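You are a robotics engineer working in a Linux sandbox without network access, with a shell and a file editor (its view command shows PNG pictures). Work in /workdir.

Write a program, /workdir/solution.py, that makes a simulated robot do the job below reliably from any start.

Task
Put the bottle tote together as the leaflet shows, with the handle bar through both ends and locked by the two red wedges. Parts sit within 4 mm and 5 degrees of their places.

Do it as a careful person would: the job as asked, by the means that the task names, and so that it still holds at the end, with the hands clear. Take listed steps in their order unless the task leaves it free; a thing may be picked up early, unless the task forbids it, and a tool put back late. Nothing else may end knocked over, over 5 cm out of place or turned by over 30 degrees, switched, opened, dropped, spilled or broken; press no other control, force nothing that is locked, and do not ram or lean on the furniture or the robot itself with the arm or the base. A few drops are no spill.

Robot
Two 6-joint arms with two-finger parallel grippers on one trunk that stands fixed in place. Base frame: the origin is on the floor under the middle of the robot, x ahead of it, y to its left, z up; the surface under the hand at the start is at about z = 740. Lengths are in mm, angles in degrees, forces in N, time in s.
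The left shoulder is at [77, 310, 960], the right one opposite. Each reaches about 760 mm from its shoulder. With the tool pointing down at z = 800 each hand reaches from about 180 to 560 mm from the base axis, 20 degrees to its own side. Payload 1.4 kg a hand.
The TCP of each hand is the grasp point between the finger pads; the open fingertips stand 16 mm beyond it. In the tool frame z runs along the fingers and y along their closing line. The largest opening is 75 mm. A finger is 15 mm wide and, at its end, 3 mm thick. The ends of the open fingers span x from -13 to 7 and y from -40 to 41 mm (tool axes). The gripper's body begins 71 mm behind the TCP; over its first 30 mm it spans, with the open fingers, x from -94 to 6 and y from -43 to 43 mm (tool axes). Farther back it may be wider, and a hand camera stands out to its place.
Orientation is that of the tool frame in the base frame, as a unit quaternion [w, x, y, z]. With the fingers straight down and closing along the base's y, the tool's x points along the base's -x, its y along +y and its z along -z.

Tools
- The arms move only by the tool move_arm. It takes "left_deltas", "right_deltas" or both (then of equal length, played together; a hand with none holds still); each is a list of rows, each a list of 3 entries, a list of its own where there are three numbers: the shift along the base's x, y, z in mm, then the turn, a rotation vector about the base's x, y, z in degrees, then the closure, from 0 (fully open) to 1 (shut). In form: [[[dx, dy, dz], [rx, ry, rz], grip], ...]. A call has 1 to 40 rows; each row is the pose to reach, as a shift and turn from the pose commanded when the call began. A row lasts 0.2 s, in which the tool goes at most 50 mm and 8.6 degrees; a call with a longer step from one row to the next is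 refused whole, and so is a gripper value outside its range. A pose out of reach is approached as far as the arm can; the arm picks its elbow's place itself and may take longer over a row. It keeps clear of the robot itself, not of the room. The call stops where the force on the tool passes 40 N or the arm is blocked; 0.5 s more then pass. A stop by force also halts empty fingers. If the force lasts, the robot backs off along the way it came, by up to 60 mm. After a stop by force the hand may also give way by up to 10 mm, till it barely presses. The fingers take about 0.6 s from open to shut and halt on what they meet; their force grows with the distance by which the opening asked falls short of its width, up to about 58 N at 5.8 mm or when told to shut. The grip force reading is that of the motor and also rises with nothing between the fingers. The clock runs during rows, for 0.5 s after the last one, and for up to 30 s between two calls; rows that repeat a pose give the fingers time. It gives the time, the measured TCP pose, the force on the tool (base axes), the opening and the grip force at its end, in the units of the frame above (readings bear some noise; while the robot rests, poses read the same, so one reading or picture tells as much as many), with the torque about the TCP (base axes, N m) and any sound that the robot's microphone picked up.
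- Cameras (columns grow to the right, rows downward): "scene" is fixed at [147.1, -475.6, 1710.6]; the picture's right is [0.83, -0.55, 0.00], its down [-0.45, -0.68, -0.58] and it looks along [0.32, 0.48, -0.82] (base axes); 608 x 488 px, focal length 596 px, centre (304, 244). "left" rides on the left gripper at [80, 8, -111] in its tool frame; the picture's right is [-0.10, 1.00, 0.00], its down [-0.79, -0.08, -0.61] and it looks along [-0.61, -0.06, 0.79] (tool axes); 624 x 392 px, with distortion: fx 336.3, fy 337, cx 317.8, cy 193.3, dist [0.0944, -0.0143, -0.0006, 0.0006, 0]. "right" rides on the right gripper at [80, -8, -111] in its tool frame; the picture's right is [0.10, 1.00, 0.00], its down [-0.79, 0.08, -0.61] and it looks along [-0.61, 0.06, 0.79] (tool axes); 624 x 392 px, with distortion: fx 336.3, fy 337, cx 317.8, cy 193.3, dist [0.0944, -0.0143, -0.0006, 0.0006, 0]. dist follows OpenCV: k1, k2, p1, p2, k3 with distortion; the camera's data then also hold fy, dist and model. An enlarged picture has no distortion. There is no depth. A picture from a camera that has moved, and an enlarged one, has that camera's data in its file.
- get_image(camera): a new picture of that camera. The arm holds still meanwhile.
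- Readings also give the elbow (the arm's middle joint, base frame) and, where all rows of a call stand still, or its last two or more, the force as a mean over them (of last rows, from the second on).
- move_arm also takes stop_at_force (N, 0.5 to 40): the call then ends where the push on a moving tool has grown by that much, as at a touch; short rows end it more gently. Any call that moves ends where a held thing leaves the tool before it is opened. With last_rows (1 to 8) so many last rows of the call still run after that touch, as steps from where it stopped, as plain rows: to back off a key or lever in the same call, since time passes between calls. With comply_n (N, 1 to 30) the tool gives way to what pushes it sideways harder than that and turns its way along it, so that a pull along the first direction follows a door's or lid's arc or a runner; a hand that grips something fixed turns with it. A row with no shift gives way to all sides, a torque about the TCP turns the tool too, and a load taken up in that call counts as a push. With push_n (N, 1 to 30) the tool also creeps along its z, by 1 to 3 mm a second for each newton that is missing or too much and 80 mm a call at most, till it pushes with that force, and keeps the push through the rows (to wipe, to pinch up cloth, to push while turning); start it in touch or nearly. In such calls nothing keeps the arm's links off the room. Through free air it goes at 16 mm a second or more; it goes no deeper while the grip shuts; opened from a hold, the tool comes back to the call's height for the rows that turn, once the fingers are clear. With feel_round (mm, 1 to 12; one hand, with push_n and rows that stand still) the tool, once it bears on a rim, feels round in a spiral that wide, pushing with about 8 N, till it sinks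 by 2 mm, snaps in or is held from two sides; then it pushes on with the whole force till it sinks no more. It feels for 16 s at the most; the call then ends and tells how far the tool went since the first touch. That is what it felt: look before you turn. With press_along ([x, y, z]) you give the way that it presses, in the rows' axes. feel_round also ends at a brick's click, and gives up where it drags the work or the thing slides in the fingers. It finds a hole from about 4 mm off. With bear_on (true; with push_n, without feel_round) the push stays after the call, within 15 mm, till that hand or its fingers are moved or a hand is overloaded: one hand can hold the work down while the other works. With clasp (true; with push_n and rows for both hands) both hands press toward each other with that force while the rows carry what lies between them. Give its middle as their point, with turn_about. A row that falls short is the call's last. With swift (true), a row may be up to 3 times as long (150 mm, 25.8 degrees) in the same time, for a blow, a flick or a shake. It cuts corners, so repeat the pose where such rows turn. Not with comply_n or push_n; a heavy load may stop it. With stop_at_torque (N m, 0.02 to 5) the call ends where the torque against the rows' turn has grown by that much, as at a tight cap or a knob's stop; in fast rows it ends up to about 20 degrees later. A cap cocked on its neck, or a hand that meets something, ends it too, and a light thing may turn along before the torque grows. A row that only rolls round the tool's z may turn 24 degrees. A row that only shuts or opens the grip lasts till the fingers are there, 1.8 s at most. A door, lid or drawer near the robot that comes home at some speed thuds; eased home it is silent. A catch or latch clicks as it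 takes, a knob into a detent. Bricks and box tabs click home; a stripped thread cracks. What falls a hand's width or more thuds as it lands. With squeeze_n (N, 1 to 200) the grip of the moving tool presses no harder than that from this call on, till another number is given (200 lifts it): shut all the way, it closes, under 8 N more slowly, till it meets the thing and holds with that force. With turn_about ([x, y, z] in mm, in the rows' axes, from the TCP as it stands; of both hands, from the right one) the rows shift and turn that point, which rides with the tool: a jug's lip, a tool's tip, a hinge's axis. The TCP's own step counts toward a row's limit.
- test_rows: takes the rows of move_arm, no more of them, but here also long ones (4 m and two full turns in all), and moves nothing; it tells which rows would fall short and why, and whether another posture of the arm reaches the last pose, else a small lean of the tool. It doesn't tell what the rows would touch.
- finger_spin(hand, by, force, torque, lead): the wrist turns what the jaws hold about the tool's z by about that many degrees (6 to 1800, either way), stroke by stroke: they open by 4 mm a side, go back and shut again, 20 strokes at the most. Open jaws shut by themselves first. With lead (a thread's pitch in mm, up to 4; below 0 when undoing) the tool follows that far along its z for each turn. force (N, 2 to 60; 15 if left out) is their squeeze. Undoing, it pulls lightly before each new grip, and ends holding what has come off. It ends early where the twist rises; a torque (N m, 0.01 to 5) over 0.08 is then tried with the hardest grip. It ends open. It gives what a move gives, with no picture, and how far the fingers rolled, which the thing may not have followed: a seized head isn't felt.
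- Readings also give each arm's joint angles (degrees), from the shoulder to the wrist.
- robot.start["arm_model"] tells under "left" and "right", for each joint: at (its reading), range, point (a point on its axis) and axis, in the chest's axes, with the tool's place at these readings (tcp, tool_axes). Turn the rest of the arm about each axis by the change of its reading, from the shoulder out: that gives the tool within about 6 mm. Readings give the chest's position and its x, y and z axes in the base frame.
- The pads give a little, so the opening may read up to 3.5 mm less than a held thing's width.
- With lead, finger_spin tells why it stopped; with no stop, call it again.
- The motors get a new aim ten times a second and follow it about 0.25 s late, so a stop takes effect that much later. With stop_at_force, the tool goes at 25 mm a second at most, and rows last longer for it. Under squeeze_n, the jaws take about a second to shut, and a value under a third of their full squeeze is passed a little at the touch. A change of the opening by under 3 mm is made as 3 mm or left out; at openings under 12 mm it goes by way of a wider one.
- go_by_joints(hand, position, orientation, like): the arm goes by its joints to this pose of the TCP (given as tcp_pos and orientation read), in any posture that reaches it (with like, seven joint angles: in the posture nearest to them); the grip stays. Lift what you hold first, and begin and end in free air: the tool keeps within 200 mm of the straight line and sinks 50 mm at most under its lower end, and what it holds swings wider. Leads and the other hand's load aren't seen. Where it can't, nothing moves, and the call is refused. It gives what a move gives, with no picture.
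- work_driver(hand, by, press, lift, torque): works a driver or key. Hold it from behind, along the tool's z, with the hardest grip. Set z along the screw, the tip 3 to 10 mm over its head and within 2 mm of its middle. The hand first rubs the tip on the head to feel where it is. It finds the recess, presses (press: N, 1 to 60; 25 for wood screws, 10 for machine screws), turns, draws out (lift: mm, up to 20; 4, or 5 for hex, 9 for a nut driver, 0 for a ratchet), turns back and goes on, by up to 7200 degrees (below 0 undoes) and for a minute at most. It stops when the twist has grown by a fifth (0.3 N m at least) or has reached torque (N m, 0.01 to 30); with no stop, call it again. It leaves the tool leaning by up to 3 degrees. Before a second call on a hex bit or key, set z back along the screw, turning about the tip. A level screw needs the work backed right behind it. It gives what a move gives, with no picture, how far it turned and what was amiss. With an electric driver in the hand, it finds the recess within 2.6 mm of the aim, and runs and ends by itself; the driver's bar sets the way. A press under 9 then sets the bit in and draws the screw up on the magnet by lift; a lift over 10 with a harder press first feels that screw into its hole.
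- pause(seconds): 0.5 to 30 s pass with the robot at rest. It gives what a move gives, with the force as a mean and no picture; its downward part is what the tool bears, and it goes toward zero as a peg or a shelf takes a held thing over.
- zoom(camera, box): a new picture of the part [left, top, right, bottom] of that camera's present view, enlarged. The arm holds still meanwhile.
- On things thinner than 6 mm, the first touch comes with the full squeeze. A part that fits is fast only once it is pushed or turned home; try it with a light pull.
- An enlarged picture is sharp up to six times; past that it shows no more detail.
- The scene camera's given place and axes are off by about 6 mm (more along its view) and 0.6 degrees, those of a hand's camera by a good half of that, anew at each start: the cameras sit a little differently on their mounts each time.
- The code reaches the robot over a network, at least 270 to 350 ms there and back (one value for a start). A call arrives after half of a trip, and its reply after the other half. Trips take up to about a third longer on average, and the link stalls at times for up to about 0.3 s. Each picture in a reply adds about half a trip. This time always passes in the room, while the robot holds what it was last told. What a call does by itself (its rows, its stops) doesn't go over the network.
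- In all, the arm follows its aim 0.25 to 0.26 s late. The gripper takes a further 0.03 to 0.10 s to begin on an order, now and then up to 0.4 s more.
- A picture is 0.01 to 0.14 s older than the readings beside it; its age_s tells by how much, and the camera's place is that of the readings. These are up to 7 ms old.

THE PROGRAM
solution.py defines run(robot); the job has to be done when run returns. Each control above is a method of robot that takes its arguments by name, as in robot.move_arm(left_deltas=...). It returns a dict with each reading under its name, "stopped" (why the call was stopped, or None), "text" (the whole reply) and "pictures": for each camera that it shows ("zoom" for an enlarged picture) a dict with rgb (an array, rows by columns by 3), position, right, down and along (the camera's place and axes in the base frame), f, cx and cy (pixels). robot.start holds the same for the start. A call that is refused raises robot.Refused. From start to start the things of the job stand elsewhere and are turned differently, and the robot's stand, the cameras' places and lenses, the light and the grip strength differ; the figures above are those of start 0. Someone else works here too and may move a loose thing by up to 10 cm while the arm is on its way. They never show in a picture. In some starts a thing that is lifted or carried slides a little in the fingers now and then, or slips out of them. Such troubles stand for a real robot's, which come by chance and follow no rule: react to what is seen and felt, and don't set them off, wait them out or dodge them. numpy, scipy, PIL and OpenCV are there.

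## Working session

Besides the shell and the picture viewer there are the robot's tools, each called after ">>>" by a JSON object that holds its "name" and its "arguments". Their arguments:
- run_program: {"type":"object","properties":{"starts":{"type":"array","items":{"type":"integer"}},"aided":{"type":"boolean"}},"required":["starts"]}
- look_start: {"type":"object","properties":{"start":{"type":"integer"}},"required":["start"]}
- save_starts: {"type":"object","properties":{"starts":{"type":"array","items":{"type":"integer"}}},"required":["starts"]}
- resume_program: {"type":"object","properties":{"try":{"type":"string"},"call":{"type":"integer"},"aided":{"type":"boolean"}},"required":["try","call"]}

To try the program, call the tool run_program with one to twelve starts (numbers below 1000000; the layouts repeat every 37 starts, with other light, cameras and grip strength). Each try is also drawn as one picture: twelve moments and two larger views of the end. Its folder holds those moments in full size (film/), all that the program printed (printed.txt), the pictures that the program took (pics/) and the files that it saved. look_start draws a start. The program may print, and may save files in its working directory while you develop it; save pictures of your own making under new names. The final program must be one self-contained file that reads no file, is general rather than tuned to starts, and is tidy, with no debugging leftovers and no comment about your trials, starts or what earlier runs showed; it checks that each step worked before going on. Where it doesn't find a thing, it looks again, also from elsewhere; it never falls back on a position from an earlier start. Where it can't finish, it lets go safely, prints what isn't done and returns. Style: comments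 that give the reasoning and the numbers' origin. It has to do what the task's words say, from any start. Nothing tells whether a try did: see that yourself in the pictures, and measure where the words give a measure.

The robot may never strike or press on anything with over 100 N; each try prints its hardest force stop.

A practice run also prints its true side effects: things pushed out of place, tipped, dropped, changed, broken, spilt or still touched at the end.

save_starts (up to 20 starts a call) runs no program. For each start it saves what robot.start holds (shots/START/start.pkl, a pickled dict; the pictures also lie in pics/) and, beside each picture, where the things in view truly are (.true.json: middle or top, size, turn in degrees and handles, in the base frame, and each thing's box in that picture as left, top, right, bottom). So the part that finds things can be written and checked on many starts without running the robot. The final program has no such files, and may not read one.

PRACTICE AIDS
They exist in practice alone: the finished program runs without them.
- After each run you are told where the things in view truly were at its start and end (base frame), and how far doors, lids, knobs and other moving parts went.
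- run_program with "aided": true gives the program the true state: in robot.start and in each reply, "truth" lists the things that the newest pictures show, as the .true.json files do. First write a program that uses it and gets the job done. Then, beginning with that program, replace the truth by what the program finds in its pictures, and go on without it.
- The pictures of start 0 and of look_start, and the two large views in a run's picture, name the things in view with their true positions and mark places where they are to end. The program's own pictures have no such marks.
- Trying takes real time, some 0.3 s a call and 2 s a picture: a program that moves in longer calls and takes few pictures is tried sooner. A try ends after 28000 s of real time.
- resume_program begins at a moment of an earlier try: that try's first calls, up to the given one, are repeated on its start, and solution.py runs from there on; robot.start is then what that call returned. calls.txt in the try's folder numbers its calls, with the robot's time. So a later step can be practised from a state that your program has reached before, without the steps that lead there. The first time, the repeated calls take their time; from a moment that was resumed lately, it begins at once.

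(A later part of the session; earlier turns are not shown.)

View /workdir/runs/020_start47/film.png

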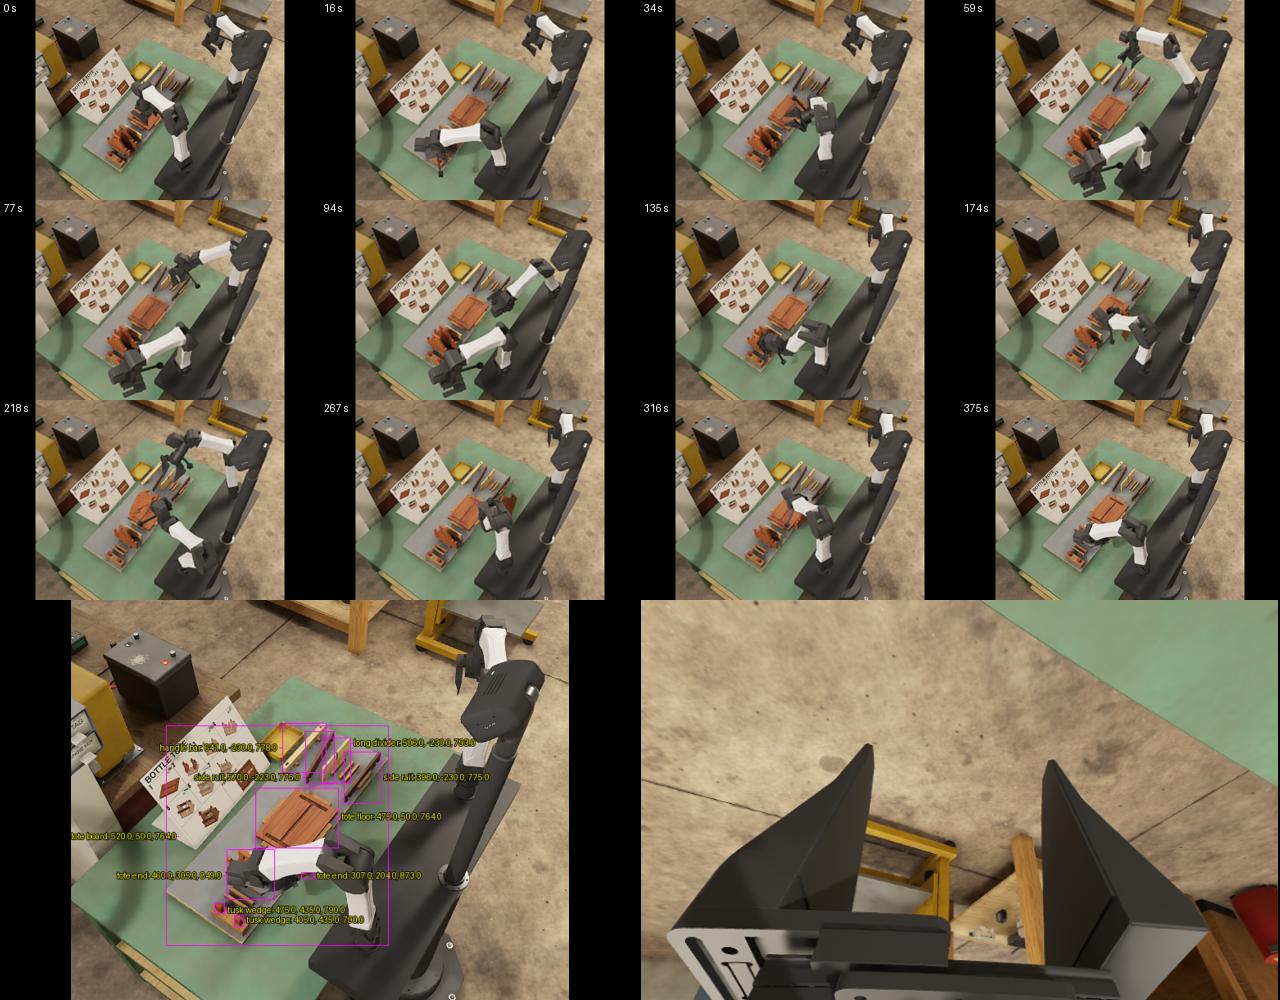

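```bash
cd /workdir; cat src/20_vision.py src/25_search.py
```

```text
# ---------------------------------------------------------------------------
# Seeing.  The edges of the modelled bodies are projected into the pictures and
# the poses of cameras and parts are adjusted till they lie on the real edges.
# ---------------------------------------------------------------------------

# Hue of each material as (log red/green, log blue/green), which shading and shadows
# hardly change, and how far it strays.
HUES = {"cherry": (0.69, -0.51, 0.23), "walnut": (0.34, -0.26, 0.17), "pine": (0.26, -0.47, 0.17),
        "red": (1.1, -0.43, 0.3), "oak": (0.39, -0.51, 0.17), "board": (0.03, -0.06, 0.17),
        "table": (-0.2, -0.29, 0.15), "robot": (0.03, -0.07, 0.17), None: (0.15, -0.2, 0.65)}


def hue(rgb):
    # The offset keeps the grain of dark pixels from turning into colour; the square undoes the cameras'
    # flattening of bright tones.
    logs = np.log(rgb + 8.0) + 0.65 * (rgb / 255) ** 2
    return logs[..., (0, 2)] - logs[..., 1:2]


def looks_of(bodies, which):
    return np.array([HUES[body.solid.material] for body in bodies] + [HUES[None]])[which]


class Camera(Frame):
    def __init__(self, name, T, parent=None, picture=None):
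        super().__init__(T, parent)
        self.name, self.tint = name, np.zeros(2)
        self.whole = picture and View(self, picture)

    def window(self, points):
        """The box of the picture's shape that takes in the points; None if their middle is out of sight."""
        view = self.whole
        pixels, depth = view.project(points)
        if depth.min() < 20 or not view.shows(pixels.mean(0), 10):
            return None
        low, high = np.clip(view.raw(pixels).min(0), 0, view.size), np.clip(view.raw(pixels).max(0), 0, view.size)
        half = view.size / 2 * np.clip(((high - low) / view.size).max(), 1 / 6, 1)  # sharp up to six times
        middle = np.clip((low + high) / 2, half, view.size - half)
        return [int(edge) for edge in np.r_[middle - half, middle + half]]


class View:
    """One picture of a camera.  Pixels are those of an ideal pinhole; the lens is undone on reading."""

    blur = 0.2  # mm by which the parts' eased corners shift their edges

    def __init__(self, camera, picture, screens=()):
        self.picture = picture
        self.screens = list(screens)  # the robot's own bodies, which may be in the way
        self.camera, self.f, self.fy = camera, picture["f"], picture.get("fy", picture["f"])
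        self.middle = np.array([picture["cx"], picture["cy"]])
        self.lens = picture.get("dist")
        self.rgb = cv2.GaussianBlur(picture["rgb"].astype(np.float32), (0, 0), 0.7)
        self.size = np.array(self.rgb.shape[1::-1])

    def frozen(self):
        """A copy that stays true when the robot moves on, to the 0.6 mm to which its camera was placed."""
        view = copy.copy(self)
        view.blur = 0.6
        view.camera = Camera(self.camera.name, self.camera.T)
        view.camera.tint = self.camera.tint
        view.screens = [Body(body.name, body.solid, body.T) for body in self.screens]
        return view

    def project(self, points):
        seen = apply(inv(self.camera.T), points)
        return self.middle + self.f * seen[..., :2] / np.maximum(seen[..., 2:], 1e-6), seen[..., 2]

    def rays(self, pixels):
        """Directions of the pixels, scaled to a depth of one."""
        flat = (np.reshape(pixels, (-1, 2)) - self.middle) / self.f
        return np.c_[flat, np.ones(len(flat))] @ self.camera.T[:3, :3].T

    def raw(self, pixels):
        """Where the pixels lie in the picture as taken (OpenCV's lens model)."""
        if self.lens is None:
            return pixels
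        x, y = np.moveaxis(np.clip((pixels - self.middle) / self.f, -1.3, 1.3), -1, 0)
        k1, k2, p1, p2, k3 = self.lens[:5]
        r2 = x * x + y * y
        swell = 1 + r2 * (k1 + r2 * (k2 + r2 * k3))
        return self.middle + np.stack([self.f * (x * swell + 2 * p1 * x * y + p2 * (r2 + 2 * x * x)),
                                       self.fy * (y * swell + 2 * p2 * x * y + p1 * (r2 + 2 * y * y))], -1)

    def shows(self, pixels, border=4):
        raw = self.raw(pixels)
        return ((raw > border) & (raw < self.size - border)).all(-1)

    def colours(self, pixels):
        grid = (self.raw(pixels).reshape(len(pixels), -1, 2) - 0.5).astype(np.float32)
        return cv2.remap(self.rgb, grid, None, cv2.INTER_LINEAR,
                         borderMode=cv2.BORDER_REPLICATE).reshape(*pixels.shape[:-1], 3)


class Marks:
    """Short stretches of the bodies' edges that a view should show, and the edges found near them."""

    LENGTH = 22  # px: long enough to average out grain, short enough to stand a few degrees of turn
    KEPT = 6     # candidate edges per stretch
    EASING = 0.58  # mm: the radius to which the parts' edges are rounded, as measured in enlarged pictures

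    def __init__(self, view, bodies, wanted):
        self.view, self.bodies = view, bodies + view.screens
        bodies = self.bodies
        chosen = [body.solid.edges[:None if body in wanted else 0] for body in bodies]
        ends, edge = self._cut(np.concatenate([apply(body.T, edges) for body, edges in zip(bodies, chosen)]))
        owner = np.repeat(np.arange(len(bodies)), list(map(len, chosen)))[edge]
        mitre = np.concatenate([body.solid.mitres[:len(edges)] @ body.T[:3, :3].T for body, edges in zip(bodies, chosen)])[edge]
        pixels, depth = view.project(ends)
        span = pixels[:, 1] - pixels[:, 0]
        across = unit(span[:, ::-1] * (-1, 1))
        # Rays on both sides of a stretch, near both of its ends, tell whether it shows and between what.
        probes = (pixels.mean(1)[:, None, None] + np.array([-0.35, 0.35])[:, None, None] * span[:, None, None]
                  + np.array([-1.2, 1.2])[:, None] * across[:, None, None])
        reach, which, normal = cast(view.camera.T[:3, 3], view.rays(probes), bodies)
        reach, which, normal = reach.reshape(-1, 2, 2), which.reshape(-1, 2, 2), normal.reshape(-1, 2, 2, 3)
        own_depth = depth @ np.array([[0.85, 0.15], [0.15, 0.85]])
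        slack = (1 + 5 * own_depth / view.f)[..., None]
        gap = reach - own_depth[..., None]
        shown = ((gap > -slack).all((1, 2)) & ((gap < slack) & (which == owner[:, None, None])).any(2).all(1)
                 & (which[:, 0] == which[:, 1]).all(1))
        # Between like faces of one material there is next to nothing to see.
        looks = looks_of(bodies, which[:, 0])
        alike = (looks[:, 0] == looks[:, 1]).all(1)
        shown &= ~(alike & ((normal[:, 0, 0] * normal[:, 0, 1]).sum(1) > 0.9))
        self.owner, self.point, self.looks = owner[shown], ends.mean(1)[shown], looks[shown]
        self.pixel, self.span, self.across = pixels.mean(1)[shown], span[shown], across[shown]
        self.depth, self.alike = depth.mean(1)[shown], alike[shown]
        # push: px across the stretch per mm of its shift in the world.
        flat = (self.pixel - view.middle) / view.f
        self.push = np.c_[self.across, -(self.across * flat).sum(1)] @ view.camera.T[:3, :3].T * (view.f / self.depth)[:, None]
        self.scale = np.linalg.norm(self.push, axis=1)
        # A rounded edge shows where the line of sight grazes it or, between two visible faces, at its middle.
        mitre = mitre[shown]
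        out = (mitre * unit(self.push)).sum(1)
        seen = np.where(np.abs(out) > 1, np.sign(out), (unit(mitre) * unit(self.push)).sum(1))
        self.pixel += self.across * (self.EASING * (seen - out) * self.scale)[:, None]

    def _cut(self, edges):
        pixels, depth = self.view.project(edges)
        length = np.linalg.norm(edges[:, 1] - edges[:, 0], axis=1)
        apparent = np.where(depth.min(1) > 30, np.linalg.norm(pixels[:, 1] - pixels[:, 0], axis=1), 1e4)
        count = np.clip(np.round(apparent / self.LENGTH), 1, np.maximum(length // 3, 1)).astype(int)
        edge = np.repeat(np.arange(len(edges)), count)
        start = np.arange(len(edge)) - np.repeat(np.cumsum(count) - count, count)
        share = (start[:, None] + np.array([0.06, 0.94])) / count[edge, None]
        ends = edges[edge, :1] + share[..., None] * (edges[edge, 1:] - edges[edge, :1])
        pixels, depth = self.view.project(ends)
        kept = self.view.shows(pixels).all(1) & (depth > 30).all(1) & (np.linalg.norm(pixels[:, 1] - pixels[:, 0], axis=1) > 4)
        return ends[kept], edge[kept]

    def slopes(self, frames):
        """How far each stretch moves across itself (px) per mm and degree of each frame's step."""
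        columns = []
        for frame in frames:
            carried = np.array([body.rides_on(frame) for body in self.bodies], float)[self.owner]
            sign = (carried - self.view.camera.rides_on(frame))[:, None]
            columns += [sign * self.push, sign * np.radians(np.cross(self.point - frame.centre, self.push))]
        return np.hstack(columns)

    def search(self, radii):
        """Find the colour steps within so many px of each stretch, and rate them by contrast and hue."""
        offsets = np.arange(-radii.max() - 4, radii.max() + 5.0)
        pixels = (self.pixel[:, None, None] + offsets[:, None, None] * self.across[:, None, None]
                  + np.linspace(-0.45, 0.45, 9)[:, None] * self.span[:, None, None])
        profile = self.view.colours(pixels).mean(2)
        step = np.linalg.norm(profile[:, 2:] - profile[:, :-2], axis=2)
        before, here, after = step[:, 2:-4], step[:, 3:-3], step[:, 4:-2]
        sides = np.stack([profile[:, :-8] + profile[:, 1:-7] + profile[:, 2:-6],
                          profile[:, 6:-2] + profile[:, 7:-1] + profile[:, 8:]], 2) / 3
        contrast = here / (profile[:, 4:-4].mean(2) + 25)
        hues = hue(sides) - self.view.camera.tint
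        astray = (np.linalg.norm(hues - self.looks[:, None, :, :2], axis=3) / self.looks[:, None, :, 2]) ** 2
        merit = contrast ** 2 / (contrast ** 2 + 0.12 ** 2) / (1 + astray ** 2 / 2).prod(2)
        merit *= (here > before) & (here >= after) & self.view.shows(pixels[:, 4:-4, 4], 3)
        merit *= np.abs(offsets[4:-4]) <= radii[:, None]
        place = offsets[4:-4] + np.clip((before - after) / (2 * (before - 2 * here + after) - 1e-9), -0.5, 0.5)
        best = np.argsort(-merit, axis=1)[:, :self.KEPT]
        self.sides = np.take_along_axis(sides, best[..., None, None], 1)
        return np.take_along_axis(place, best, 1), np.take_along_axis(merit, best, 1)


def agree(slopes, places, merits, spread, noise, tries):
    """The step of the frames on which most stretches agree, by trial of many guided guesses.

    A guess takes a few stretches one after another, draws for each one of the edges that are still
    possible, and narrows its own uncertainty by it (a Kalman update)."""
    count = len(spread)
    mean, cover = np.zeros((tries, count)), np.tile(spread, (tries, 1, 1))
    chance = merits.max(1) ** 2 / (merits.sum(1) + 0.3) + 1e-6
    each = np.arange(tries)
    for _ in range(2 * count + 4):
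        # Of a handful of stretches, the one that is still least foreseeable tells the most.
        offer = RANDOM.choice(len(slopes), (tries, 3), p=chance / chance.sum())
        doubt = ((slopes[offer] @ cover) * slopes[offer]).sum(2) / noise[offer] ** 2
        pick = offer[each, doubt.argmax(1)]
        row = slopes[pick]
        gain = (cover @ row[..., None])[..., 0]
        variance = (gain * row).sum(1) + noise[pick] ** 2
        miss = places[pick] - (row * mean).sum(1)[:, None]
        odds = np.c_[merits[pick] * np.exp(-miss ** 2 / (2 * variance[:, None])), np.full(tries, 0.04)]
        drawn = (odds.cumsum(1) < RANDOM.random((tries, 1)) * odds.sum(1, keepdims=True)).sum(1)
        taken = (drawn < miss.shape[1]) / variance
        mean += gain * (taken * miss[each, np.minimum(drawn, miss.shape[1] - 1)])[:, None]
        cover -= gain[:, :, None] * gain[:, None] * taken[:, None, None]
    mean[0] = 0

    def score(steps):
        miss = (places - (steps @ slopes.T)[..., None]) / noise[:, None]
        fit = (merits * np.maximum(1 - miss ** 2 / 4, 0)).max(2)
        return np.log1p(fit / 0.25).sum(1) - (steps @ inv(spread) * steps).sum(1)

    leaders = mean[np.argsort(-score(mean))[:8]]
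    leaders = np.array([settle(slopes, places, merits, spread, noise, s, np.zeros(count))[0] for s in leaders])
    return leaders[score(leaders).argmax()]


def settle(slopes, places, merits, spread, noise, step, expected):
    """Robust least squares on the nearest good edge of each stretch, starting from step."""
    stiffness = inv(spread)
    each = np.arange(len(slopes))
    for _ in range(6):
        miss = (places - (slopes @ step)[:, None]) / noise[:, None]
        trust = merits / (merits + 0.15) * np.maximum(1 - miss ** 2 / 9, 0) ** 2
        best = trust.argmax(1)
        # Neighbouring stretches err together, so each counts as a third of a measurement.
        weighted = slopes.T * trust[each, best] / (3 * noise ** 2)
        cover = inv(weighted @ slopes + stiffness)
        step = cover @ (weighted @ places[each, best] + stiffness @ expected)
    return step, cover, trust[each, best], best


def doubt(mm, degrees):
    """Covariance of a pose that is good to so many mm and degrees (one number or one per axis)."""
    return np.diag(np.r_[np.broadcast_to(mm, 3), np.broadcast_to(degrees, 3)].astype(float) ** 2)


def doubt_about(T, cover, pivot):
    """A covariance that is given in the axes of T and about its origin, for steps about pivot instead."""
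    R = T[:3, :3]
    carry = np.block([[R, np.radians(np.cross(R.T, pivot - T[:3, 3])).T], [np.zeros((3, 3)), R]])
    return carry @ cover @ carry.T


def placement(picture):
    """The camera's pose in the robot's frame, as the picture's data give it."""
    axes = np.array([picture["right"], picture["down"], picture["along"]]).T
    return pose(picture["position"], Rotation.from_matrix(axes).as_matrix())


class Fit:
    """Adjusts the free frames ({frame: covariance}) till the wanted bodies' edges match the views."""

    def __init__(self, views, bodies, free, wanted=None, search=True, expected=None):
        self.frames = list(free)
        self.spread = block_diag(*free.values())
        self.views, self.bodies, self.wanted = views, bodies, bodies if wanted is None else wanted
        self.start = [(expected or {}).get(frame, frame.local) for frame in self.frames]
        self.cover, self.marks, self.trust = self.spread, [], []
        for coarse in ([True] if search else []) + [False, False]:
            self._improve(coarse)

    def _improve(self, coarse):
        self.marks = [m for m in (Marks(view, self.bodies, self.wanted) for view in self.views) if len(m.owner)]
        if not self.marks:
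            return
        slopes, places, merits, noise = [], [], [], []
        for marks in self.marks:
            slopes.append(marks.slopes(self.frames))
            wander = np.sqrt(((slopes[-1] @ self.spread) * slopes[-1]).sum(1))
            radii = np.clip(3 * wander * coarse + 3, 5, 110).round()
            place, merit = marks.search(radii)
            places.append(place)
            merits.append(merit)
            # Edges are found to half a pixel.
            noise.append(np.hypot(1 + np.median(radii) / 100 if coarse else 0.5, marks.view.blur * marks.scale))
        slopes, places, merits, noise = (np.concatenate(a) for a in (slopes, places, merits, noise))
        step, expected = np.zeros(len(self.spread)), []
        for frame, start in zip(self.frames, self.start):
            expected.append(step_between(frame.T, frame.T @ inv(frame.local) @ start, frame.centre))
        if coarse:
            step = agree(slopes, places, merits, self.spread, noise, 300)
        else:
            step, self.cover, trust, best = settle(slopes, places, merits, self.spread, noise, step,
                                                   np.concatenate(expected))
            cuts = np.cumsum([len(m.owner) for m in self.marks])[:-1]
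            self.trust, self.best = np.split(trust, cuts), np.split(best, cuts)
        after = [inv(f.T @ inv(f.local)) @ moved(f.T, s, f.centre) for f, s in zip(self.frames, step.reshape(-1, 6))]
        for frame, local in zip(self.frames, after):
            frame.local = local

    def sought(self, bodies=None):
        """How many stretches of these bodies the views should show."""
        return sum(bodies is None or marks.bodies[i] in bodies for marks in self.marks for i in marks.owner)

    def support(self, bodies=None, camera=None):
        """How many stretches of these bodies were found where they belong, and their share of all."""
        found = [t[[bodies is None or m.bodies[i] in bodies for i in m.owner]] > 0.3
                 for m, t in zip(self.marks, self.trust) if camera in (None, m.view.camera)]
        found = np.concatenate(found + [np.zeros(0, bool)])
        return int(found.sum()), found.sum() / max(len(found), 1)

    def weakest(self, body):
        """The step of 1 mm for which the least share of the body's telling stretches was found, and that share.

        A rail that is misplaced along its length still matches with all its long edges; this shows it up."""
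        arms = apply(body.T, body.solid.skin) - body.centre
        motions = np.concatenate([np.c_[np.tile(axis, (len(arms), 1)), np.radians(np.cross(arms, axis))] for axis in np.eye(3)])
        metric = motions.T @ motions / len(arms)
        sought, found = metric.copy(), metric.copy()  # what no stretch tells of gets the benefit of the doubt
        for marks, trust in zip(self.marks, self.trust):
            own = np.array([marks.bodies[i] is body for i in marks.owner])
            slopes = (marks.slopes([body]) / marks.scale[:, None] * np.where(marks.alike, 0.5, 1)[:, None])[own]
            sought += slopes.T @ slopes
            found += slopes.T * (trust[own] > 0.3) @ slopes
        shares, steps = eigh(found, sought)
        return steps[:, 0] / np.sqrt(steps[:, 0] @ metric @ steps[:, 0]), shares[0]

    def learn_tints(self):
        """Each camera has a colour cast of its own; the faces beside the edges that were found give it."""
        for marks, trust, best in zip(self.marks, self.trust, self.best):
            sides = marks.sides[np.arange(len(best)), best]
            known = (trust > 0.3)[:, None] & (marks.looks[..., 2] < 0.25) & (sides.mean(2) > 50)
            if known.sum() > 60:
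                camera = marks.view.camera
                camera.tint = (camera.tint + np.median((hue(sides) - marks.looks[..., :2])[known], axis=0)) / 2

    def doubt_of(self, frame):
        at = 6 * self.frames.index(frame)
        return self.cover[at:at + 6, at:at + 6]


def seek(part, spread, views, bodies, loose=None, thorough=False):
    """Fit a part, while the loose frames ({frame: covariance}) give way.  As long as its edges don't bear the
    result out, search on: more widely, along the direction that is least borne out, with the part turned over,
    and sunk or swung round in the fingers."""
    loose = loose or {}
    starts, believed = {frame: frame.local for frame in [*loose, part]}, part.T

    def attempt(T, spread):
        for frame, local in starts.items():
            frame.local = local
        part.T = T
        fit = Fit(views, bodies, {**loose, part: spread}, None if loose else [part])
        # An edge that is missed tells as much against a pose as one that is found tells for it.
        fit.score = 2 * fit.support([part])[0] - fit.sought([part]) - np.linalg.norm(step_between(believed, part.T)) ** 0.5
        fit.poses, fit.pose = {frame: frame.local for frame in starts}, part.T
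        fit.weak_way, weakest = fit.weakest(part)
        fit.doubtful = weakest < 0.6 or fit.support([part])[1] < 0.8
        return fit

    best = attempt(believed, spread)
    pads = (part.parent or part).T @ pose(6 * Z)  # about which a held part can swing
    for stage in ["wider", "lengthwise", "weak way", "over"] + ["sunk", "swung"] * bool(part.parent and thorough):
        if best.doubtful or thorough and stage == "lengthwise":
            T, middle, near = best.pose, apply(best.pose, part.pivot), doubt(2.5, 1.5)
            # A rail's end and notch look alike when it is off by 14 or 28 mm.
            shifts = np.outer((7, 14, 21, 28, 38), (1, -1)).ravel()
            trials = {"wider": [(believed, factor * spread) for factor in (6, 6, 20, 20)],
                      "lengthwise": [(shifted(T, mm * T[:3, 0]), near) for mm in shifts],
                      "weak way": [(moved(T, mm * best.weak_way, middle), near) for mm in shifts[:6]],
                      "over": [(moved(T, np.r_[0, 0, 0, 180 * T[:3, 0]], middle), near)],
                      "sunk": [(shifted(believed, -mm * Z), near) for mm in range(10, 51, 10)],
                      "swung": ((moved(believed, np.r_[0, 0, 0, angle * pads[:3, 1]], pads[:3, 3]), 3 * spread)
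                                for angle in range(-90, 91, 15))}
            rival = max((attempt(*trial) for trial in trials[stage]), key=lambda fit: fit.score)
            best = rival if rival.score > best.score + 2 else best
    for frame, local in best.poses.items():
        frame.local = local
    return best
# ---------------------------------------------------------------------------
# Searching by colour, for what may be too far from its expected place for the
# edges to lock on: the board at the start, and parts that lie about.
# ---------------------------------------------------------------------------

UPRIGHTS = Rotation.create_group("O").as_matrix()  # the 24 ways of putting a box down


def hue_misfit(view, colours, looks):
    return (np.linalg.norm(hue(colours) - view.camera.tint - looks[..., :2], axis=-1) / looks[..., 2]) ** 2


def likely_stands(view, bodies, height):
    """Poses of the robot in the world at which the view's colours match the bodies as seen from above.

    The view's camera is still in the robot's frame; height is that of the board."""
    above = np.array([0, 0, 3000.0])
    rays = box(np.arange(-160, 250, 22), np.arange(-470, 480, 22), (0,)) - above
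    reach, which, _ = cast(above, rays, bodies)
    points = above + reach[:, None] * rays
    looks = looks_of(bodies, which)
    places = box(np.arange(300, 700, 10), np.arange(-250, 260, 10), (height,))
    found = []
    for yaw in range(-24, 25, 3):
        pixels, _ = view.project(apply(pose(turn=Z * yaw), points) + places[:, None])
        score = (np.exp(-hue_misfit(view, view.colours(pixels), looks)) * view.shows(pixels)).sum(1)
        found.append((score.max(), yaw, places[score.argmax()]))
    return [inv(pose(place, Z * yaw)) for _, yaw, place in sorted(found, reverse=True)[:3]]


class Stains:
    """Where a view shows a material that the known bodies don't account for."""

    GRID = 3  # px

    def __init__(self, view, bodies, material):
        self.view, bodies = view, bodies + view.screens
        self.pixels = np.stack(np.meshgrid(*(np.arange(0, n, self.GRID) + 1.5 for n in view.size)), -1)
        depth, which, _ = cast(view.camera.T[:3, 3], view.rays(self.pixels), bodies)
        self.depth = depth.reshape(self.pixels.shape[:2])
        looks = looks_of(bodies, which.reshape(self.depth.shape))
        colours = view.colours(self.pixels)
        sought = hue_misfit(view, colours, np.array(HUES[material]))
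        # From 1 for the sought colour where another was expected, to -1 for any other colour.
        self.worth = np.clip(np.minimum(hue_misfit(view, colours, looks), 2.5) + 0.15 - 1.5 * sought, -1, 1)
        self.worth *= view.shows(self.pixels) & np.isfinite(self.depth) & (looks[..., 2] < 0.5)

    def at(self, points):
        pixels, depth = self.view.project(points)
        column, row = np.moveaxis(np.clip(pixels / self.GRID, 0, np.subtract(self.depth.shape[::-1], 1)).astype(int), -1, 0)
        return self.worth[row, column] * (depth > 30) * (depth < self.depth[row, column] + 6)

    def draw(self, count):
        """Points that could be what stains the view, at up to 100 mm before the known surfaces."""
        chance = cv2.erode(np.maximum(self.worth, 0), np.ones((2, 2))).ravel() ** 2 + 1e-9
        drawn = RANDOM.choice(len(chance), count, p=chance / chance.sum())
        depth = np.minimum(self.depth.ravel()[drawn], 3000) - 100 * RANDOM.random(count) ** 2
        return self.view.camera.T[:3, 3] + depth[:, None] * self.view.rays(self.pixels.reshape(-1, 2)[drawn])


def likely_poses(solid, views, bodies):
    """Poses at which the solid fills the stains of all the views, by breeding from the best of many guesses."""
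    stains = [Stains(view, bodies, solid.material) for view in views]
    inside = solid.filling[:120] - solid.centre
    surfaces = [body for body in bodies if body.solid in (TABLE, BOARD, FLOOR)]

    def ranked(turns, centres):
        points = inside @ turns.transpose(0, 2, 1) + centres[:, None]
        sunk = sum(body.solid.distance(apply(inv(body.T), points[:, :30])) < -2 for body in surfaces)
        score = sum(stain.at(points).mean(1) for stain in stains) - len(stains) * (sunk + (points[:, :30, 2] < -40)).mean(1)
        order = np.argsort(-score)
        return turns[order], centres[order], score[order]

    centres = np.vstack([stain.draw(6000 // len(stains)) for stain in stains])
    count = len(centres)
    turns = (Rotation.from_rotvec(Z * RANDOM.uniform(0, 7, (count, 1))).as_matrix() @ UPRIGHTS[RANDOM.integers(24, size=count)])
    centres -= (turns @ inside[RANDOM.integers(len(inside), size=count), :, None])[..., 0]
    turns, centres, score = ranked(turns, centres)
    for kept in (400, 300, 200, 150, 100, 80, 60, 60, 60, 60, 60, 60):
        parents = RANDOM.integers(kept, size=2000)
        vigour = 10 ** RANDOM.uniform(-1.2, 0, (2000, 1))
        # A part looks much the same when it is turned over, so a share of the offspring is.
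        flips = UPRIGHTS[RANDOM.integers(24, size=2000)]
        flips[RANDOM.random(2000) > 0.3] = np.eye(3)
        nudges = Rotation.from_rotvec(vigour * RANDOM.normal(size=(2000, 3)) * (10, 10, 20), degrees=True).as_matrix()
        turns, centres, score = ranked(
            np.concatenate([turns[:kept], nudges @ turns[parents] @ flips]),
            np.concatenate([centres[:kept], centres[parents] + vigour * RANDOM.normal(size=(2000, 3)) * (18, 18, 8)]))
    best = pose(centres[0], turns[0])
    # Colour tells little about how a slim part is rolled, or which way up it is.
    rolls = range(0, 360, 30) if score[0] > 0.1 else []
    return [best @ pose(turn=roll * solid.long_axis) @ pose(-solid.centre) for roll in rolls]
```

```bash
cd /workdir; cat src/10_geom.py src/15_kit.py src/45_jobs.py; dev/lg.sh 020_start47 60 94 | cut -c1-200
```

```text
import copy
from collections import Counter
from contextlib import contextmanager, suppress
from functools import cached_property, reduce
from itertools import product, takewhile

import cv2
import numpy as np
from numpy.linalg import inv
from scipy.linalg import block_diag, eigh
from scipy.sparse.csgraph import dijkstra
from scipy.spatial import ConvexHull
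from scipy.spatial.transform import Rotation

# ---------------------------------------------------------------------------
# Poses and solids.  Lengths in mm, angles in degrees, poses as 4 x 4 matrices.
# ---------------------------------------------------------------------------

X, Y, Z = np.eye(3)
RANDOM = np.random.default_rng(0)


def unit(v):
    return v / np.maximum(np.linalg.norm(v, axis=-1, keepdims=True), 1e-12)


def pose(at=(0, 0, 0), turn=(0, 0, 0)):
    """A pose from a position and a rotation vector or matrix."""
    T = np.eye(4)
    turn = np.asarray(turn, float)
    T[:3, :3] = turn if turn.ndim == 2 else Rotation.from_rotvec(turn, degrees=True).as_matrix()
    T[:3, 3] = at
    return T


def apply(T, points):
    return np.asarray(points, float) @ T[:3, :3].T + T[:3, 3]


def turn_of(T):
    return Rotation.from_matrix(T[:3, :3]).as_rotvec(degrees=True)


def moved(T, step, pivot=None):
    """T shifted by step[:3] and turned by step[3:] about pivot (its own origin by default)."""
    pivot = T[:3, 3] if pivot is None else np.asarray(pivot, float)
    return pose(pivot + step[:3], step[3:]) @ pose(-pivot) @ T


def shifted(T, by):
    return pose(by) @ T


def step_between(A, B, pivot=None):
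    """The step for which moved(A, step, pivot) is B."""
    pivot = A[:3, 3] if pivot is None else np.asarray(pivot, float)
    D = B @ inv(A)
    return np.r_[apply(D, pivot) - pivot, turn_of(D)]


def between(A, B, count):
    """count evenly spaced poses on the straight way from A to B, B being the last."""
    step = step_between(A, B)
    return [moved(A, step * (k + 1) / count) for k in range(count)]


def box(xs, ys, zs):
    return np.array([(x, y, z) for x in xs for y in ys for z in zs], float)


def slab(outline, thickness):
    """A convex outline in the x-z plane, made into a plate."""
    return np.array([(x, y, z) for x, z in outline for y in (-thickness / 2, thickness / 2)], float)


def both(*pieces, flip=(-1, 1, 1)):
    """The pieces and their mirror images."""
    return list(pieces) + [piece * flip for piece in pieces]


class Solid:
    """A union of convex pieces, each given by its corners, all of one material."""

    def __init__(self, pieces, material, outlined=True):
        self.pieces, self.material = pieces, material
        self.corners = np.vstack(pieces)
        self.centre = (self.corners.min(0) + self.corners.max(0)) / 2
        self.size = np.ptp(self.corners, axis=0)
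        self.long_axis = np.eye(3)[self.size.argmax()]
        self.radius = np.linalg.norm(self.corners - self.centre, axis=1).max()
        faces = [np.unique(ConvexHull(piece).equations.round(6), axis=0) for piece in pieces]
        # Distances are reckoned from planes; those of a box around each piece keep them fair beyond sharp edges.
        boxes = [np.c_[np.r_[np.eye(3), -np.eye(3)], np.r_[-piece.max(0), piece.min(0)]].round(6) for piece in pieces]
        planes = [np.unique(np.vstack(pair) + 0.0, axis=0) for pair in zip(faces, boxes)]
        most = max(map(len, planes))
        self.planes = np.array([np.vstack([p] + [p[:1]] * (most - len(p))) for p in planes])
        lines = [line for piece, f in zip(pieces, faces) for line in self._hull_edges(piece, f)]
        self.skin = np.unique(np.vstack([np.linspace(a, b, 2 + int(np.linalg.norm(b - a) / 9))
                                         for a, b, _ in lines]).round(1), axis=0)
        filling = self.centre + self.size * (RANDOM.random((3000, 3)) - 0.5)
        self.filling = filling[self.distance(filling) < -0.5]
        self.weight = self.size.prod() * len(self.filling) / len(filling) * 6e-6  # N, as wood of 0.6 g/cm3
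        edges = [run for line in lines for run in self._creases(*line)] if outlined else []
        edges = np.unique(np.reshape(edges, (-1, 3, 3)).round(2), axis=0)
        self.edges, self.mitres = edges[:, :2], edges[:, 2]

    @staticmethod
    def _hull_edges(piece, faces):
        """Each edge's two ends and its mitre: how the edge would shift if both of its faces moved out by 1."""
        on = np.abs(piece @ faces[:, :3].T + faces[:, 3]) < 0.01
        piece, on = piece[on.sum(1) >= 3], on[on.sum(1) >= 3]
        return [[*sorted((piece[i], piece[j]), key=tuple), np.linalg.pinv(faces[on[i] & on[j], :3], 1e-3).sum(1)]
                for i in range(len(piece)) for j in range(i)
                if (on[i] & on[j]).sum() >= 2 and np.abs(piece[i] - piece[j]).max() > 0.01]

    def _creases(self, a, b, mitre):
        """The stretches of a piece's edge that are edges of the whole solid, not seams in a face."""
        along = unit(b - a)
        u = unit(np.cross(along, (0.3, 0.5, 0.8)))
        angles = np.arange(24)[:, None] * np.pi / 12
        ring = 0.1 * (np.cos(angles) * u + np.sin(angles) * np.cross(along, u))
        stops = np.linspace(a, b, 2 + min(int(np.linalg.norm(b - a) * 2), 230))
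        inside = (self.distance(((stops[1:] + stops[:-1]) / 2)[:, None] + ring) < 1e-4).sum(1)
        bounds = np.flatnonzero(np.diff(np.r_[0, ~np.isin(inside, (12, 24)), 0])).reshape(-1, 2)
        return [[*stops[run], mitre * (inside[run.sum() // 2] < 12)]  # a hollow edge has no mitre
                for run in bounds if np.linalg.norm(np.diff(stops[run], axis=0)) > 2]

    def distance(self, points):
        """How far points lie outside (at the least); negative inside."""
        heights = self.planes[..., :3] @ points.reshape(-1, 3).T + self.planes[..., 3:]
        return heights.max(1).min(0).reshape(points.shape[:-1])

    def hit(self, origin, rays):
        """For each ray, the multiple of it at which it enters the solid, and the normal there."""
        normals = self.planes[..., :3]
        slope = (rays @ normals.reshape(-1, 3).T).reshape(len(rays), *normals.shape[:2]) + 1e-12
        reach = -(normals @ origin + self.planes[..., 3]) / slope
        entries = np.where(slope < 0, reach, -np.inf)
        enter, leave = entries.max(2), np.where(slope > 0, reach, np.inf).min(2)
        enter[(enter >= leave) | (enter <= 0)] = np.inf
        each, piece = np.arange(len(rays)), enter.argmin(1)
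        return enter[each, piece], normals[piece, entries[each, piece].argmax(1)]


def bottom(solid, T):
    return apply(T, solid.corners)[:, 2].min()


class Frame:
    """A pose in the world that may ride on another frame, as a held part rides on a hand."""

    def __init__(self, T=np.eye(4), parent=None, pivot=(0, 0, 0)):
        self.parent, self.local, self.pivot = parent, T, np.asarray(pivot, float)

    @property
    def T(self):
        return self.local if self.parent is None else self.parent.T @ self.local

    @T.setter
    def T(self, T):
        self.local = T if self.parent is None else inv(self.parent.T) @ T

    @property
    def centre(self):
        return apply(self.T, self.pivot)

    def ride_on(self, parent):
        T = self.T
        self.parent = parent
        self.T = T

    def rides_on(self, other):
        return self is other or (self.parent is not None and self.parent.rides_on(other))


class Body(Frame):
    """A solid somewhere in the world."""

    def __init__(self, name, solid, T=np.eye(4), parent=None):
        super().__init__(T, parent, solid.centre)
        self.name, self.solid = name, solid
        self.lost = False  # whether its pose is in doubt, so that it has to be looked for


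def cast(origin, rays, bodies):
    """What each ray meets first: depth, index of the body (-1: none) and normal."""
    depth, which, normal = np.full(len(rays), np.inf), np.full(len(rays), -1), np.zeros((len(rays), 3))
    directions = unit(rays)
    for index, body in enumerate(bodies):
        T = body.T
        to_body = apply(T, body.solid.centre) - origin
        near = np.flatnonzero(to_body @ to_body - (directions @ to_body) ** 2 < body.solid.radius ** 2)
        if len(near):
            reach, facing = body.solid.hit((origin - T[:3, 3]) @ T[:3, :3], rays[near] @ T[:3, :3])
            first = reach < depth[near]
            near = near[first]
            depth[near], which[near], normal[near] = reach[first], index, facing[first] @ T[:3, :3].T
    return depth, which, normal


class Obstacles:
    """Solids at fixed poses, laid out for quick tests of how far other solids stay from them."""

    def __init__(self, placed):
        self.placed = placed
        most = max(solid.planes.shape[1] for solid, _ in placed)
        self.planes = np.concatenate([np.pad(solid.planes, ((0, 0), (0, most - solid.planes.shape[1]), (0, 0)), "edge")
                                      @ inv(T) for solid, T in placed])
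        pieces = [apply(T, piece) for solid, T in placed for piece in solid.pieces]
        self.low, self.high = np.array([p.min(0) for p in pieces]), np.array([p.max(0) for p in pieces])
        self.skin = np.vstack([apply(T, solid.skin) for solid, T in placed]).T.copy()

    def gap(self, placed, enough):
        """The least distance of the placed solids from these, counted no farther than enough."""
        least = enough
        for solid, T in placed:
            corners = apply(T, solid.corners)
            low, high = corners.min(0) - least, corners.max(0) + least
            planes = self.planes[((self.low < high) & (self.high > low)).all(1)]
            if len(planes):
                planes = planes @ T
                least = min(least, (planes[..., :3] @ solid.skin.T + planes[..., 3:]).max(1).min())
                near = self.skin[:, ((self.skin > low[:, None]) & (self.skin < high[:, None])).all(0)]
                if near.size:
                    least = min(least, solid.distance((near.T - T[:3, 3]) @ T[:3, :3]).min())
            if least < -3:
                break
        return least

    CELL, CORNER, CELLS = 3, np.array([-330, -600, -21]), np.array([250, 400, 100])  # a grid over the table

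    @cached_property
    def _grid(self):
        grid = np.full(self.CELLS, 9, np.int8)
        for planes, low, high in zip(self.planes, self.low - 9, self.high + 9):
            low, high = (np.clip(np.ceil((end - self.CORNER) / self.CELL), 0, self.CELLS).astype(int) for end in (low, high))
            cells = tuple(map(slice, low, high))
            x, y, z = (start + self.CELL * index for start, index in zip(self.CORNER, np.ogrid[cells]))
            heights = reduce(np.maximum, (a * x + b * y + c * z + d for a, b, c, d in planes))
            grid[cells] = np.minimum(grid[cells], np.clip(heights, -9, 9).round())
        return grid

    def rough_gaps(self, points):
        """The distances of a great many points at once, to half a cell and up to 9 mm."""
        cells = np.clip((points - self.CORNER) / self.CELL + 0.5, 0, self.CELLS - 1).astype(np.int32)
        return self._grid[cells[..., 0], cells[..., 1], cells[..., 2]]


# ---------------------------------------------------------------------------
# The kit, measured in enlarged pictures.  A part's x runs along it, its y
# through its thickness, and its origin is the middle of its lower edge.  The
# world's origin is on the board under the middle of the tote's floor, with
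# axes like the robot's.  Every joint has 1.5 mm of play.
# ---------------------------------------------------------------------------

END = Solid([box((-55, 55), (-6, 6), (0, 8)), box((-85, 85), (-6, 6), (8, 68)),
             box((-62.25, 62.25), (-6, 6), (68, 88)), slab([(-50, 88), (50, 88), (28, 150), (-28, 150)], 12),
             slab([(-28, 174), (28, 174), (28, 179), (20, 187), (-20, 187), (-28, 179)], 12)]
            + both(box((73.75, 85), (-6, 6), (68, 88)), box((11, 28), (-6, 6), (150, 174))), "cherry")
LONG = Solid([box((-87, 87), (-4, 4), (0, 41))] + both(box((4.75, 87), (-4, 4), (41, 76))), "pine")
SHORT = Solid([box((-61.5, 61.5), (-4, 4), (34, 68))] + both(box((4.75, 61.5), (-4, 4), (0, 34))), "pine")
RAIL = Solid([box((-115, 115), (-5, 5), (20, 40)), box((-87.25, 87.25), (-5, 5), (0, 20))]
             + both(box((100.75, 115), (-5, 5), (0, 20))), "walnut")
BAR = Solid([box((-100, 100), (-10, 10), (0, 22))]
            + both(np.vstack([box((113.5, 125), (-10, 10), (0, 22)), box((128,), (-7, 7), (3, 19))]),
                   *both(box((100, 113.5), (4.25, 10), (0, 22)), flip=(1, -1, 1))), "pine")
WEDGE = Solid([slab([(-11, 30), (11, 30), (11, 60), (7, 64), (-7, 64), (-11, 60)], 12),
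               box((-3.5, 3.5), (-6, 6), (0, 30))], "red")
# Notches as their x, the z of their two ends, and their width.
NOTCHES = {LONG: [(0, 41, 76, 9.5)], SHORT: [(0, 0, 34, 9.5)], RAIL: [(x, 0, 20, 13.5) for x in (-94, 94)]}

FLOOR = Solid([box((-85, 85), (-115, 115), (0, 10))]
              + both(box((-55.75, 55.75), (100.75, 115), (10, 18)), flip=(1, -1, 1))
              + both(box((55.75, 85), (-115, 115), (10, 18)), box((4.75, 55.75), (-87.25, 87.25), (10, 18))), "cherry")
BOARD = Solid([box((-105, 195), (-420, 420), (-15, 0))], "board")
TABLE = Solid([box((-330, 430), (-600, 600), (-45, -15))], "table", outlined=False)
# The leaflet's stand and the scrap pan behind the board, drawn large enough to hold them wherever they stand.
PROPS = Solid([np.vstack([box((220, 400), (-135, 355), (-15,)), box((355, 400), (-135, 355), (265,))]),
               box((210, 320), (-345, -195), (-15, 16))], None, outlined=False)

ALONG_Y = (0, 0, -90)
STORED = {"far end": (END, pose((-15, 255, 0))), "near end": (END, pose((-15, 320, 0))),
          "long divider": (LONG, pose((30, -280, 0), ALONG_Y)), "short divider": (SHORT, pose((-25, 190, 0))),
          "rail 1": (RAIL, pose((-80, -280, 0), ALONG_Y)), "rail 2": (RAIL, pose((-25, -280, 0), ALONG_Y)),
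          "bar": (BAR, pose((165, -280, 12), ALONG_Y)),
          "wedge 1": (WEDGE, pose((-70, 385, 3))), "wedge 2": (WEDGE, pose((0, 385, 3)))}


def holder(name):
    """The two strips between which a plate stands."""
    solid, T = STORED[name]
    inner = solid.size[1] / 2 + 1
    return [apply(T, strip) for strip in both(box((-45, 45), (inner, inner + 10), (0, 18)), flip=(1, -1, 1))]


HOLDERS = Solid([strip for name in list(STORED)[:6] for strip in holder(name)]
                + both(box((86, 101), (-60, 60), (0, 12))) + both(box((-50, 50), (116, 131), (0, 12)), flip=(1, -1, 1))
                + [box((143, 187), (y - 6, y + 6), (0, 12)) for y in (-210, -350)]
                + [box((-95, 25), (367, 403), (0, 33))], "oak")


# ---------------------------------------------------------------------------
# The leaflet: where each part goes and by which way it gets there.
# ---------------------------------------------------------------------------

def misplacement(part, T):
    """How far each of the part's corners is from where it would be at T."""
    return apply(part.T, part.solid.corners) - apply(T, part.solid.corners)


class Way:
    """A part's last stretch to its seat, by the distance that is left.

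    gates: distances at which a joint begins.  swerve: (distance, step) pairs that take the part aside on the
    way.  stop: the distance at which it is let go."""

    def __init__(self, seat, start, gates, heading=-Z, swerve=((0, np.zeros(6)),), pivot=(0, 0, 0), stop=0, cost=0):
        self.seat, self.start, self.gates, self.heading = seat, start, gates, heading
        self.swerve, self.pivot, self.stop, self.cost = swerve, apply(seat, pivot), stop, cost
        self.bottoms = heading[2] < 0  # only the bar, which goes in sideways, meets no stop

    def at(self, left):
        knots, steps = zip(*self.swerve)
        step = np.array([np.interp(left, knots, column) for column in np.transpose(steps)])
        return shifted(moved(self.seat, step, self.pivot), -self.heading * left)

    def holds(self, part):
        """Whether the part is in its joints on this way, or just before them."""
        return any(np.abs(misplacement(part, self.at(left))).max() < 25 + part.solid.size[2] / 12
                   for left in np.arange(0, self.gates[0] - 5, 10))

    def stations(self, start, end, spacing):
        """Distances from start to end, both included, that miss no bend of the way."""
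        even = np.linspace(start, end, 2 + int(abs(start - end) / spacing))
        knots = [knot for knot, _ in self.swerve if min(start, end) < knot < max(start, end)]
        return sorted([*even, *knots], reverse=bool(start > end))


class Job:
    """One part of the leaflet.  joints: (the mate's solid, a point of the joint, the axes in which it binds)."""

    def __init__(self, name, solid, seat, ways, joints):
        self.name, self.solid, self.joints = name, solid, joints
        # Every part is the same when turned half round about its upright.
        self.seats = [seat, seat @ pose(turn=180 * Z)]
        self.ways = [way for seat in self.seats for way in ways(seat)]
        self.part, self.failed = None, []  # the part that is in place; the grasps with which a step has failed

    def holds(self, part):
        return any(way.holds(part) for way in self.ways)


def tilt(lean, yaw=0):
    """The step that leans a part towards the robot and turns it about the upright."""
    return np.r_[0, 0, 0, turn_of(pose(turn=-lean * Y) @ pose(turn=yaw * Z))]


def end_job(side):
    # The tenon is 8 mm deep.
    return Job("end", END, pose((0, 94 * side, 10)), lambda seat: [Way(seat, 32, [8])],
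               [(FLOOR, (x, 94 * side, 18), (X, Y)) for x in (-55, 55)])


def long_divider_job():
    # Between the ends it has 1 mm to spare, so it comes in askew and is squared just above its groove.  The hand
    # stands upright between the ends; where the arm is too short for that, the divider leans towards the robot
    # by as much as the play allows at the depth where it is let go.
    def way(seat, lean, yaw, **terms):
        askew = tilt(1.5 * lean + 4, yaw)
        return Way(seat, 84, [8], **terms, swerve=[(8, tilt(lean)), (14, tilt(lean + 1)), (22, askew), (34, askew),
                                                   (84, askew - np.r_[100 * X, 0, 0, 0])])

    def ways(seat):
        return [way(seat, lean, yaw, stop=stop, cost=cost) for yaw in (-40, 40)
                for lean, stop, cost in ((0, 0, 0), (3, 0, 0.5), (6, 1, 2.5), (9, 3, 6), (12, 4, 11))]

    return Job("long divider", LONG, pose((0, 0, 10), ALONG_Y), ways,
               [joint for y in (-88, 88) for joint in ((FLOOR, (0, y, 18), (X,)), (END, (0, y, 50), (Y,)))])


def short_divider_job():
    # Its notch meets the long divider's top edge first, and the long divider's notch 34 mm further down.
    return Job("short divider", SHORT, pose((0, 0, 18)), lambda seat: [Way(seat, 88, [68, 34])],
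               [(LONG, (0, 0, 75), (X, Y))])


def rail_job(side):
    # Its notches meet the ends 40 mm above the seat, the ends' notches 20 mm above it.  Where the arm is too
    # short to hold it upright it may lean as much as the 1.5 mm of play allow at the depth where it is let go.
    def ways(seat):
        return [Way(seat, 60, [40, 20], swerve=[(0, tilt(lean))], pivot=(0, 0, 30), stop=stop, cost=cost)
                for lean, stop, cost in ((0, 0, 0), (2.5, 0, 1), (5, 9, 3), (8, 12, 6))]

    return Job("rail", RAIL, pose((68 * side, 0, 58), ALONG_Y), ways,
               [(END, (68 * side, y, 92), (X, Y)) for y in (-94, 94)])


def bar_job():
    # Its nose meets the first window 228 mm before the seat and the second 40 mm before it.  It is carried
    # 0.7 mm above the sills: higher up it would lift the ends.
    return Job("handle bar", BAR, pose((0, 0, 160), ALONG_Y),
               lambda seat: [Way(seat, 245, [226, 38], side * Y, [(0, tilt(lean) + np.r_[0.7 * Z, 0, 0, 0])],
                                 pivot=(0, 0, 11), cost=lean) for side in (1, -1) for lean in (0, 2)],
               [(END, (0, y, 171), (X, Y)) for y in (-94, 94)])


def wedge_job(side):
    # It keeps 4 mm off the end till its tongue is below the end's top.
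    return Job("wedge", WEDGE, pose((0, 106.75 * side, 152)),
               lambda seat: [Way(seat, 62, [30], swerve=[(36, np.zeros(6)), (42, np.r_[4 * side * Y, 0, 0, 0])])],
               [(BAR, (0, 106.75 * side, 182), (X, Y))])


def leaflet():
    """The steps in the leaflet's order; of a pair, the one that is harder to get at comes first."""
    return [end_job(-1), end_job(1), long_divider_job(), short_divider_job(), rail_job(1), rail_job(-1),
            bar_job(), wedge_job(-1), wedge_job(1)]


60 look l:72/0.82 r:301/0.73 s:142/0.60 | near end 68/0.34 w0.19 [-64. 63.8 276.9] yaw -70.3 up [-41.1 -18.1] ERR [-27. -6.2 36.9] yaw 3.7 truetilt 53
60 PRINT the near end can't be made out in the hand
60 end PASS right near end cost 1.9 act 0.0 at [ 19. 0. 107.] z [-0.94, -0.0, -0.34] x [ 0.3 0. -0.9] open 28 back 60.0
63 watcher [-283.8 -98.6 449.2]
67 look l:11/0.33 r:234/0.70 s:96/0.73 | near end 16/0.13 w0.04 [-182.7 -55.2 159.4] yaw -78.8 up [14.8 19.5] ERR [26.3 76.8 59.4] yaw -0.8 truetilt 28
67 PRINT the near end can't be made out in the hand
67 end PASS right near end cost 2.3 act 0.0 at [39. 0. 99.] z [-0.77, -0.0, -0.64] x [ 0.6 0. -0.8] open 28 back 60.0
70 PRINT the left arm didn't get where it was sent
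70 end PASS right near end cost 2.5 act 0.0 at [ 39. 0. 121.] z [-0.77, -0.0, -0.64] x [ 0.6 0. -0.8] open 28 back 60.0
72 PRINT the left arm didn't get where it was sent
72 end PASS right near end cost 2.6 act 0.0 at [ 41. 0. 106.] z [-0.98, -0.0, -0.17] x [ 0.2 0. -1. ] open 28 back 60.0
74 PRINT the left arm didn't get where it was sent
74 end PASS right near end cost 2.4 act 0.0 at [ 19. 0. 159.] z [-0.87, -0.0, -0.5] x [ 0.5 0. -0.9] open 28 back 60.0
76 PRINT the left arm didn't get where it was sent
76 end PASS right near end cost 2.3 act 0.0 at [ 7. 0. 187.] z [-0.77, -0.0, -0.64] x [ 0.6 0. -0.8] open 28 back 60.0
78 PRINT the left arm didn't get where it was sent
78 end PASS right near end cost 2.4 act 0.0 at [ 9. 0. 183.] z [-0.98, -0.0, -0.17] x [ 0.2 0. -1. ] open 28 back 60.0
80 PRINT the left arm didn't get where it was sent
80 end PASS right near end cost 2.4 act 0.0 at [ 26. 0. 153.] z [-0.5, -0.0, -0.87] x [ 0.9 0. -0.5] open 28 back 60.0
82 watcher [ -27.1 -211.5 346.2]
86 look l:86/0.83 r:174/0.60 s:35/0.44 | near end 14/0.14 w0.05 [-128.8 28.3 169.8] yaw -110.5 up [-18.4 -27. ] ERR [ 4.2 32.3 75.8] yaw -3.5 truetilt 21
86 PRINT the near end can't be made out in the hand
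86 end PASS right near end cost 3.1 act 0.0 at [67. 0. 67.] z [-0.77, -0.0, -0.64] x [ 0.6 0. -0.8] open 28 back 75.0
89 PRINT the left arm didn't get where it was sent
89 end PASS right near end cost 3.0 act 0.0 at [ 29. 0. 181.] z [-0.87, -0.0, -0.5] x [ 0.5 0. -0.9] open 28 back 60.0
91 PRINT the left arm didn't get where it was sent
91 PRINT Not finished: the end couldn't be put in. Still to go in: end, end, long divider, short divider, rail, rail, handle bar, wedge, wedge
94 PRINT the left arm didn't get where it was sent
94 END
```

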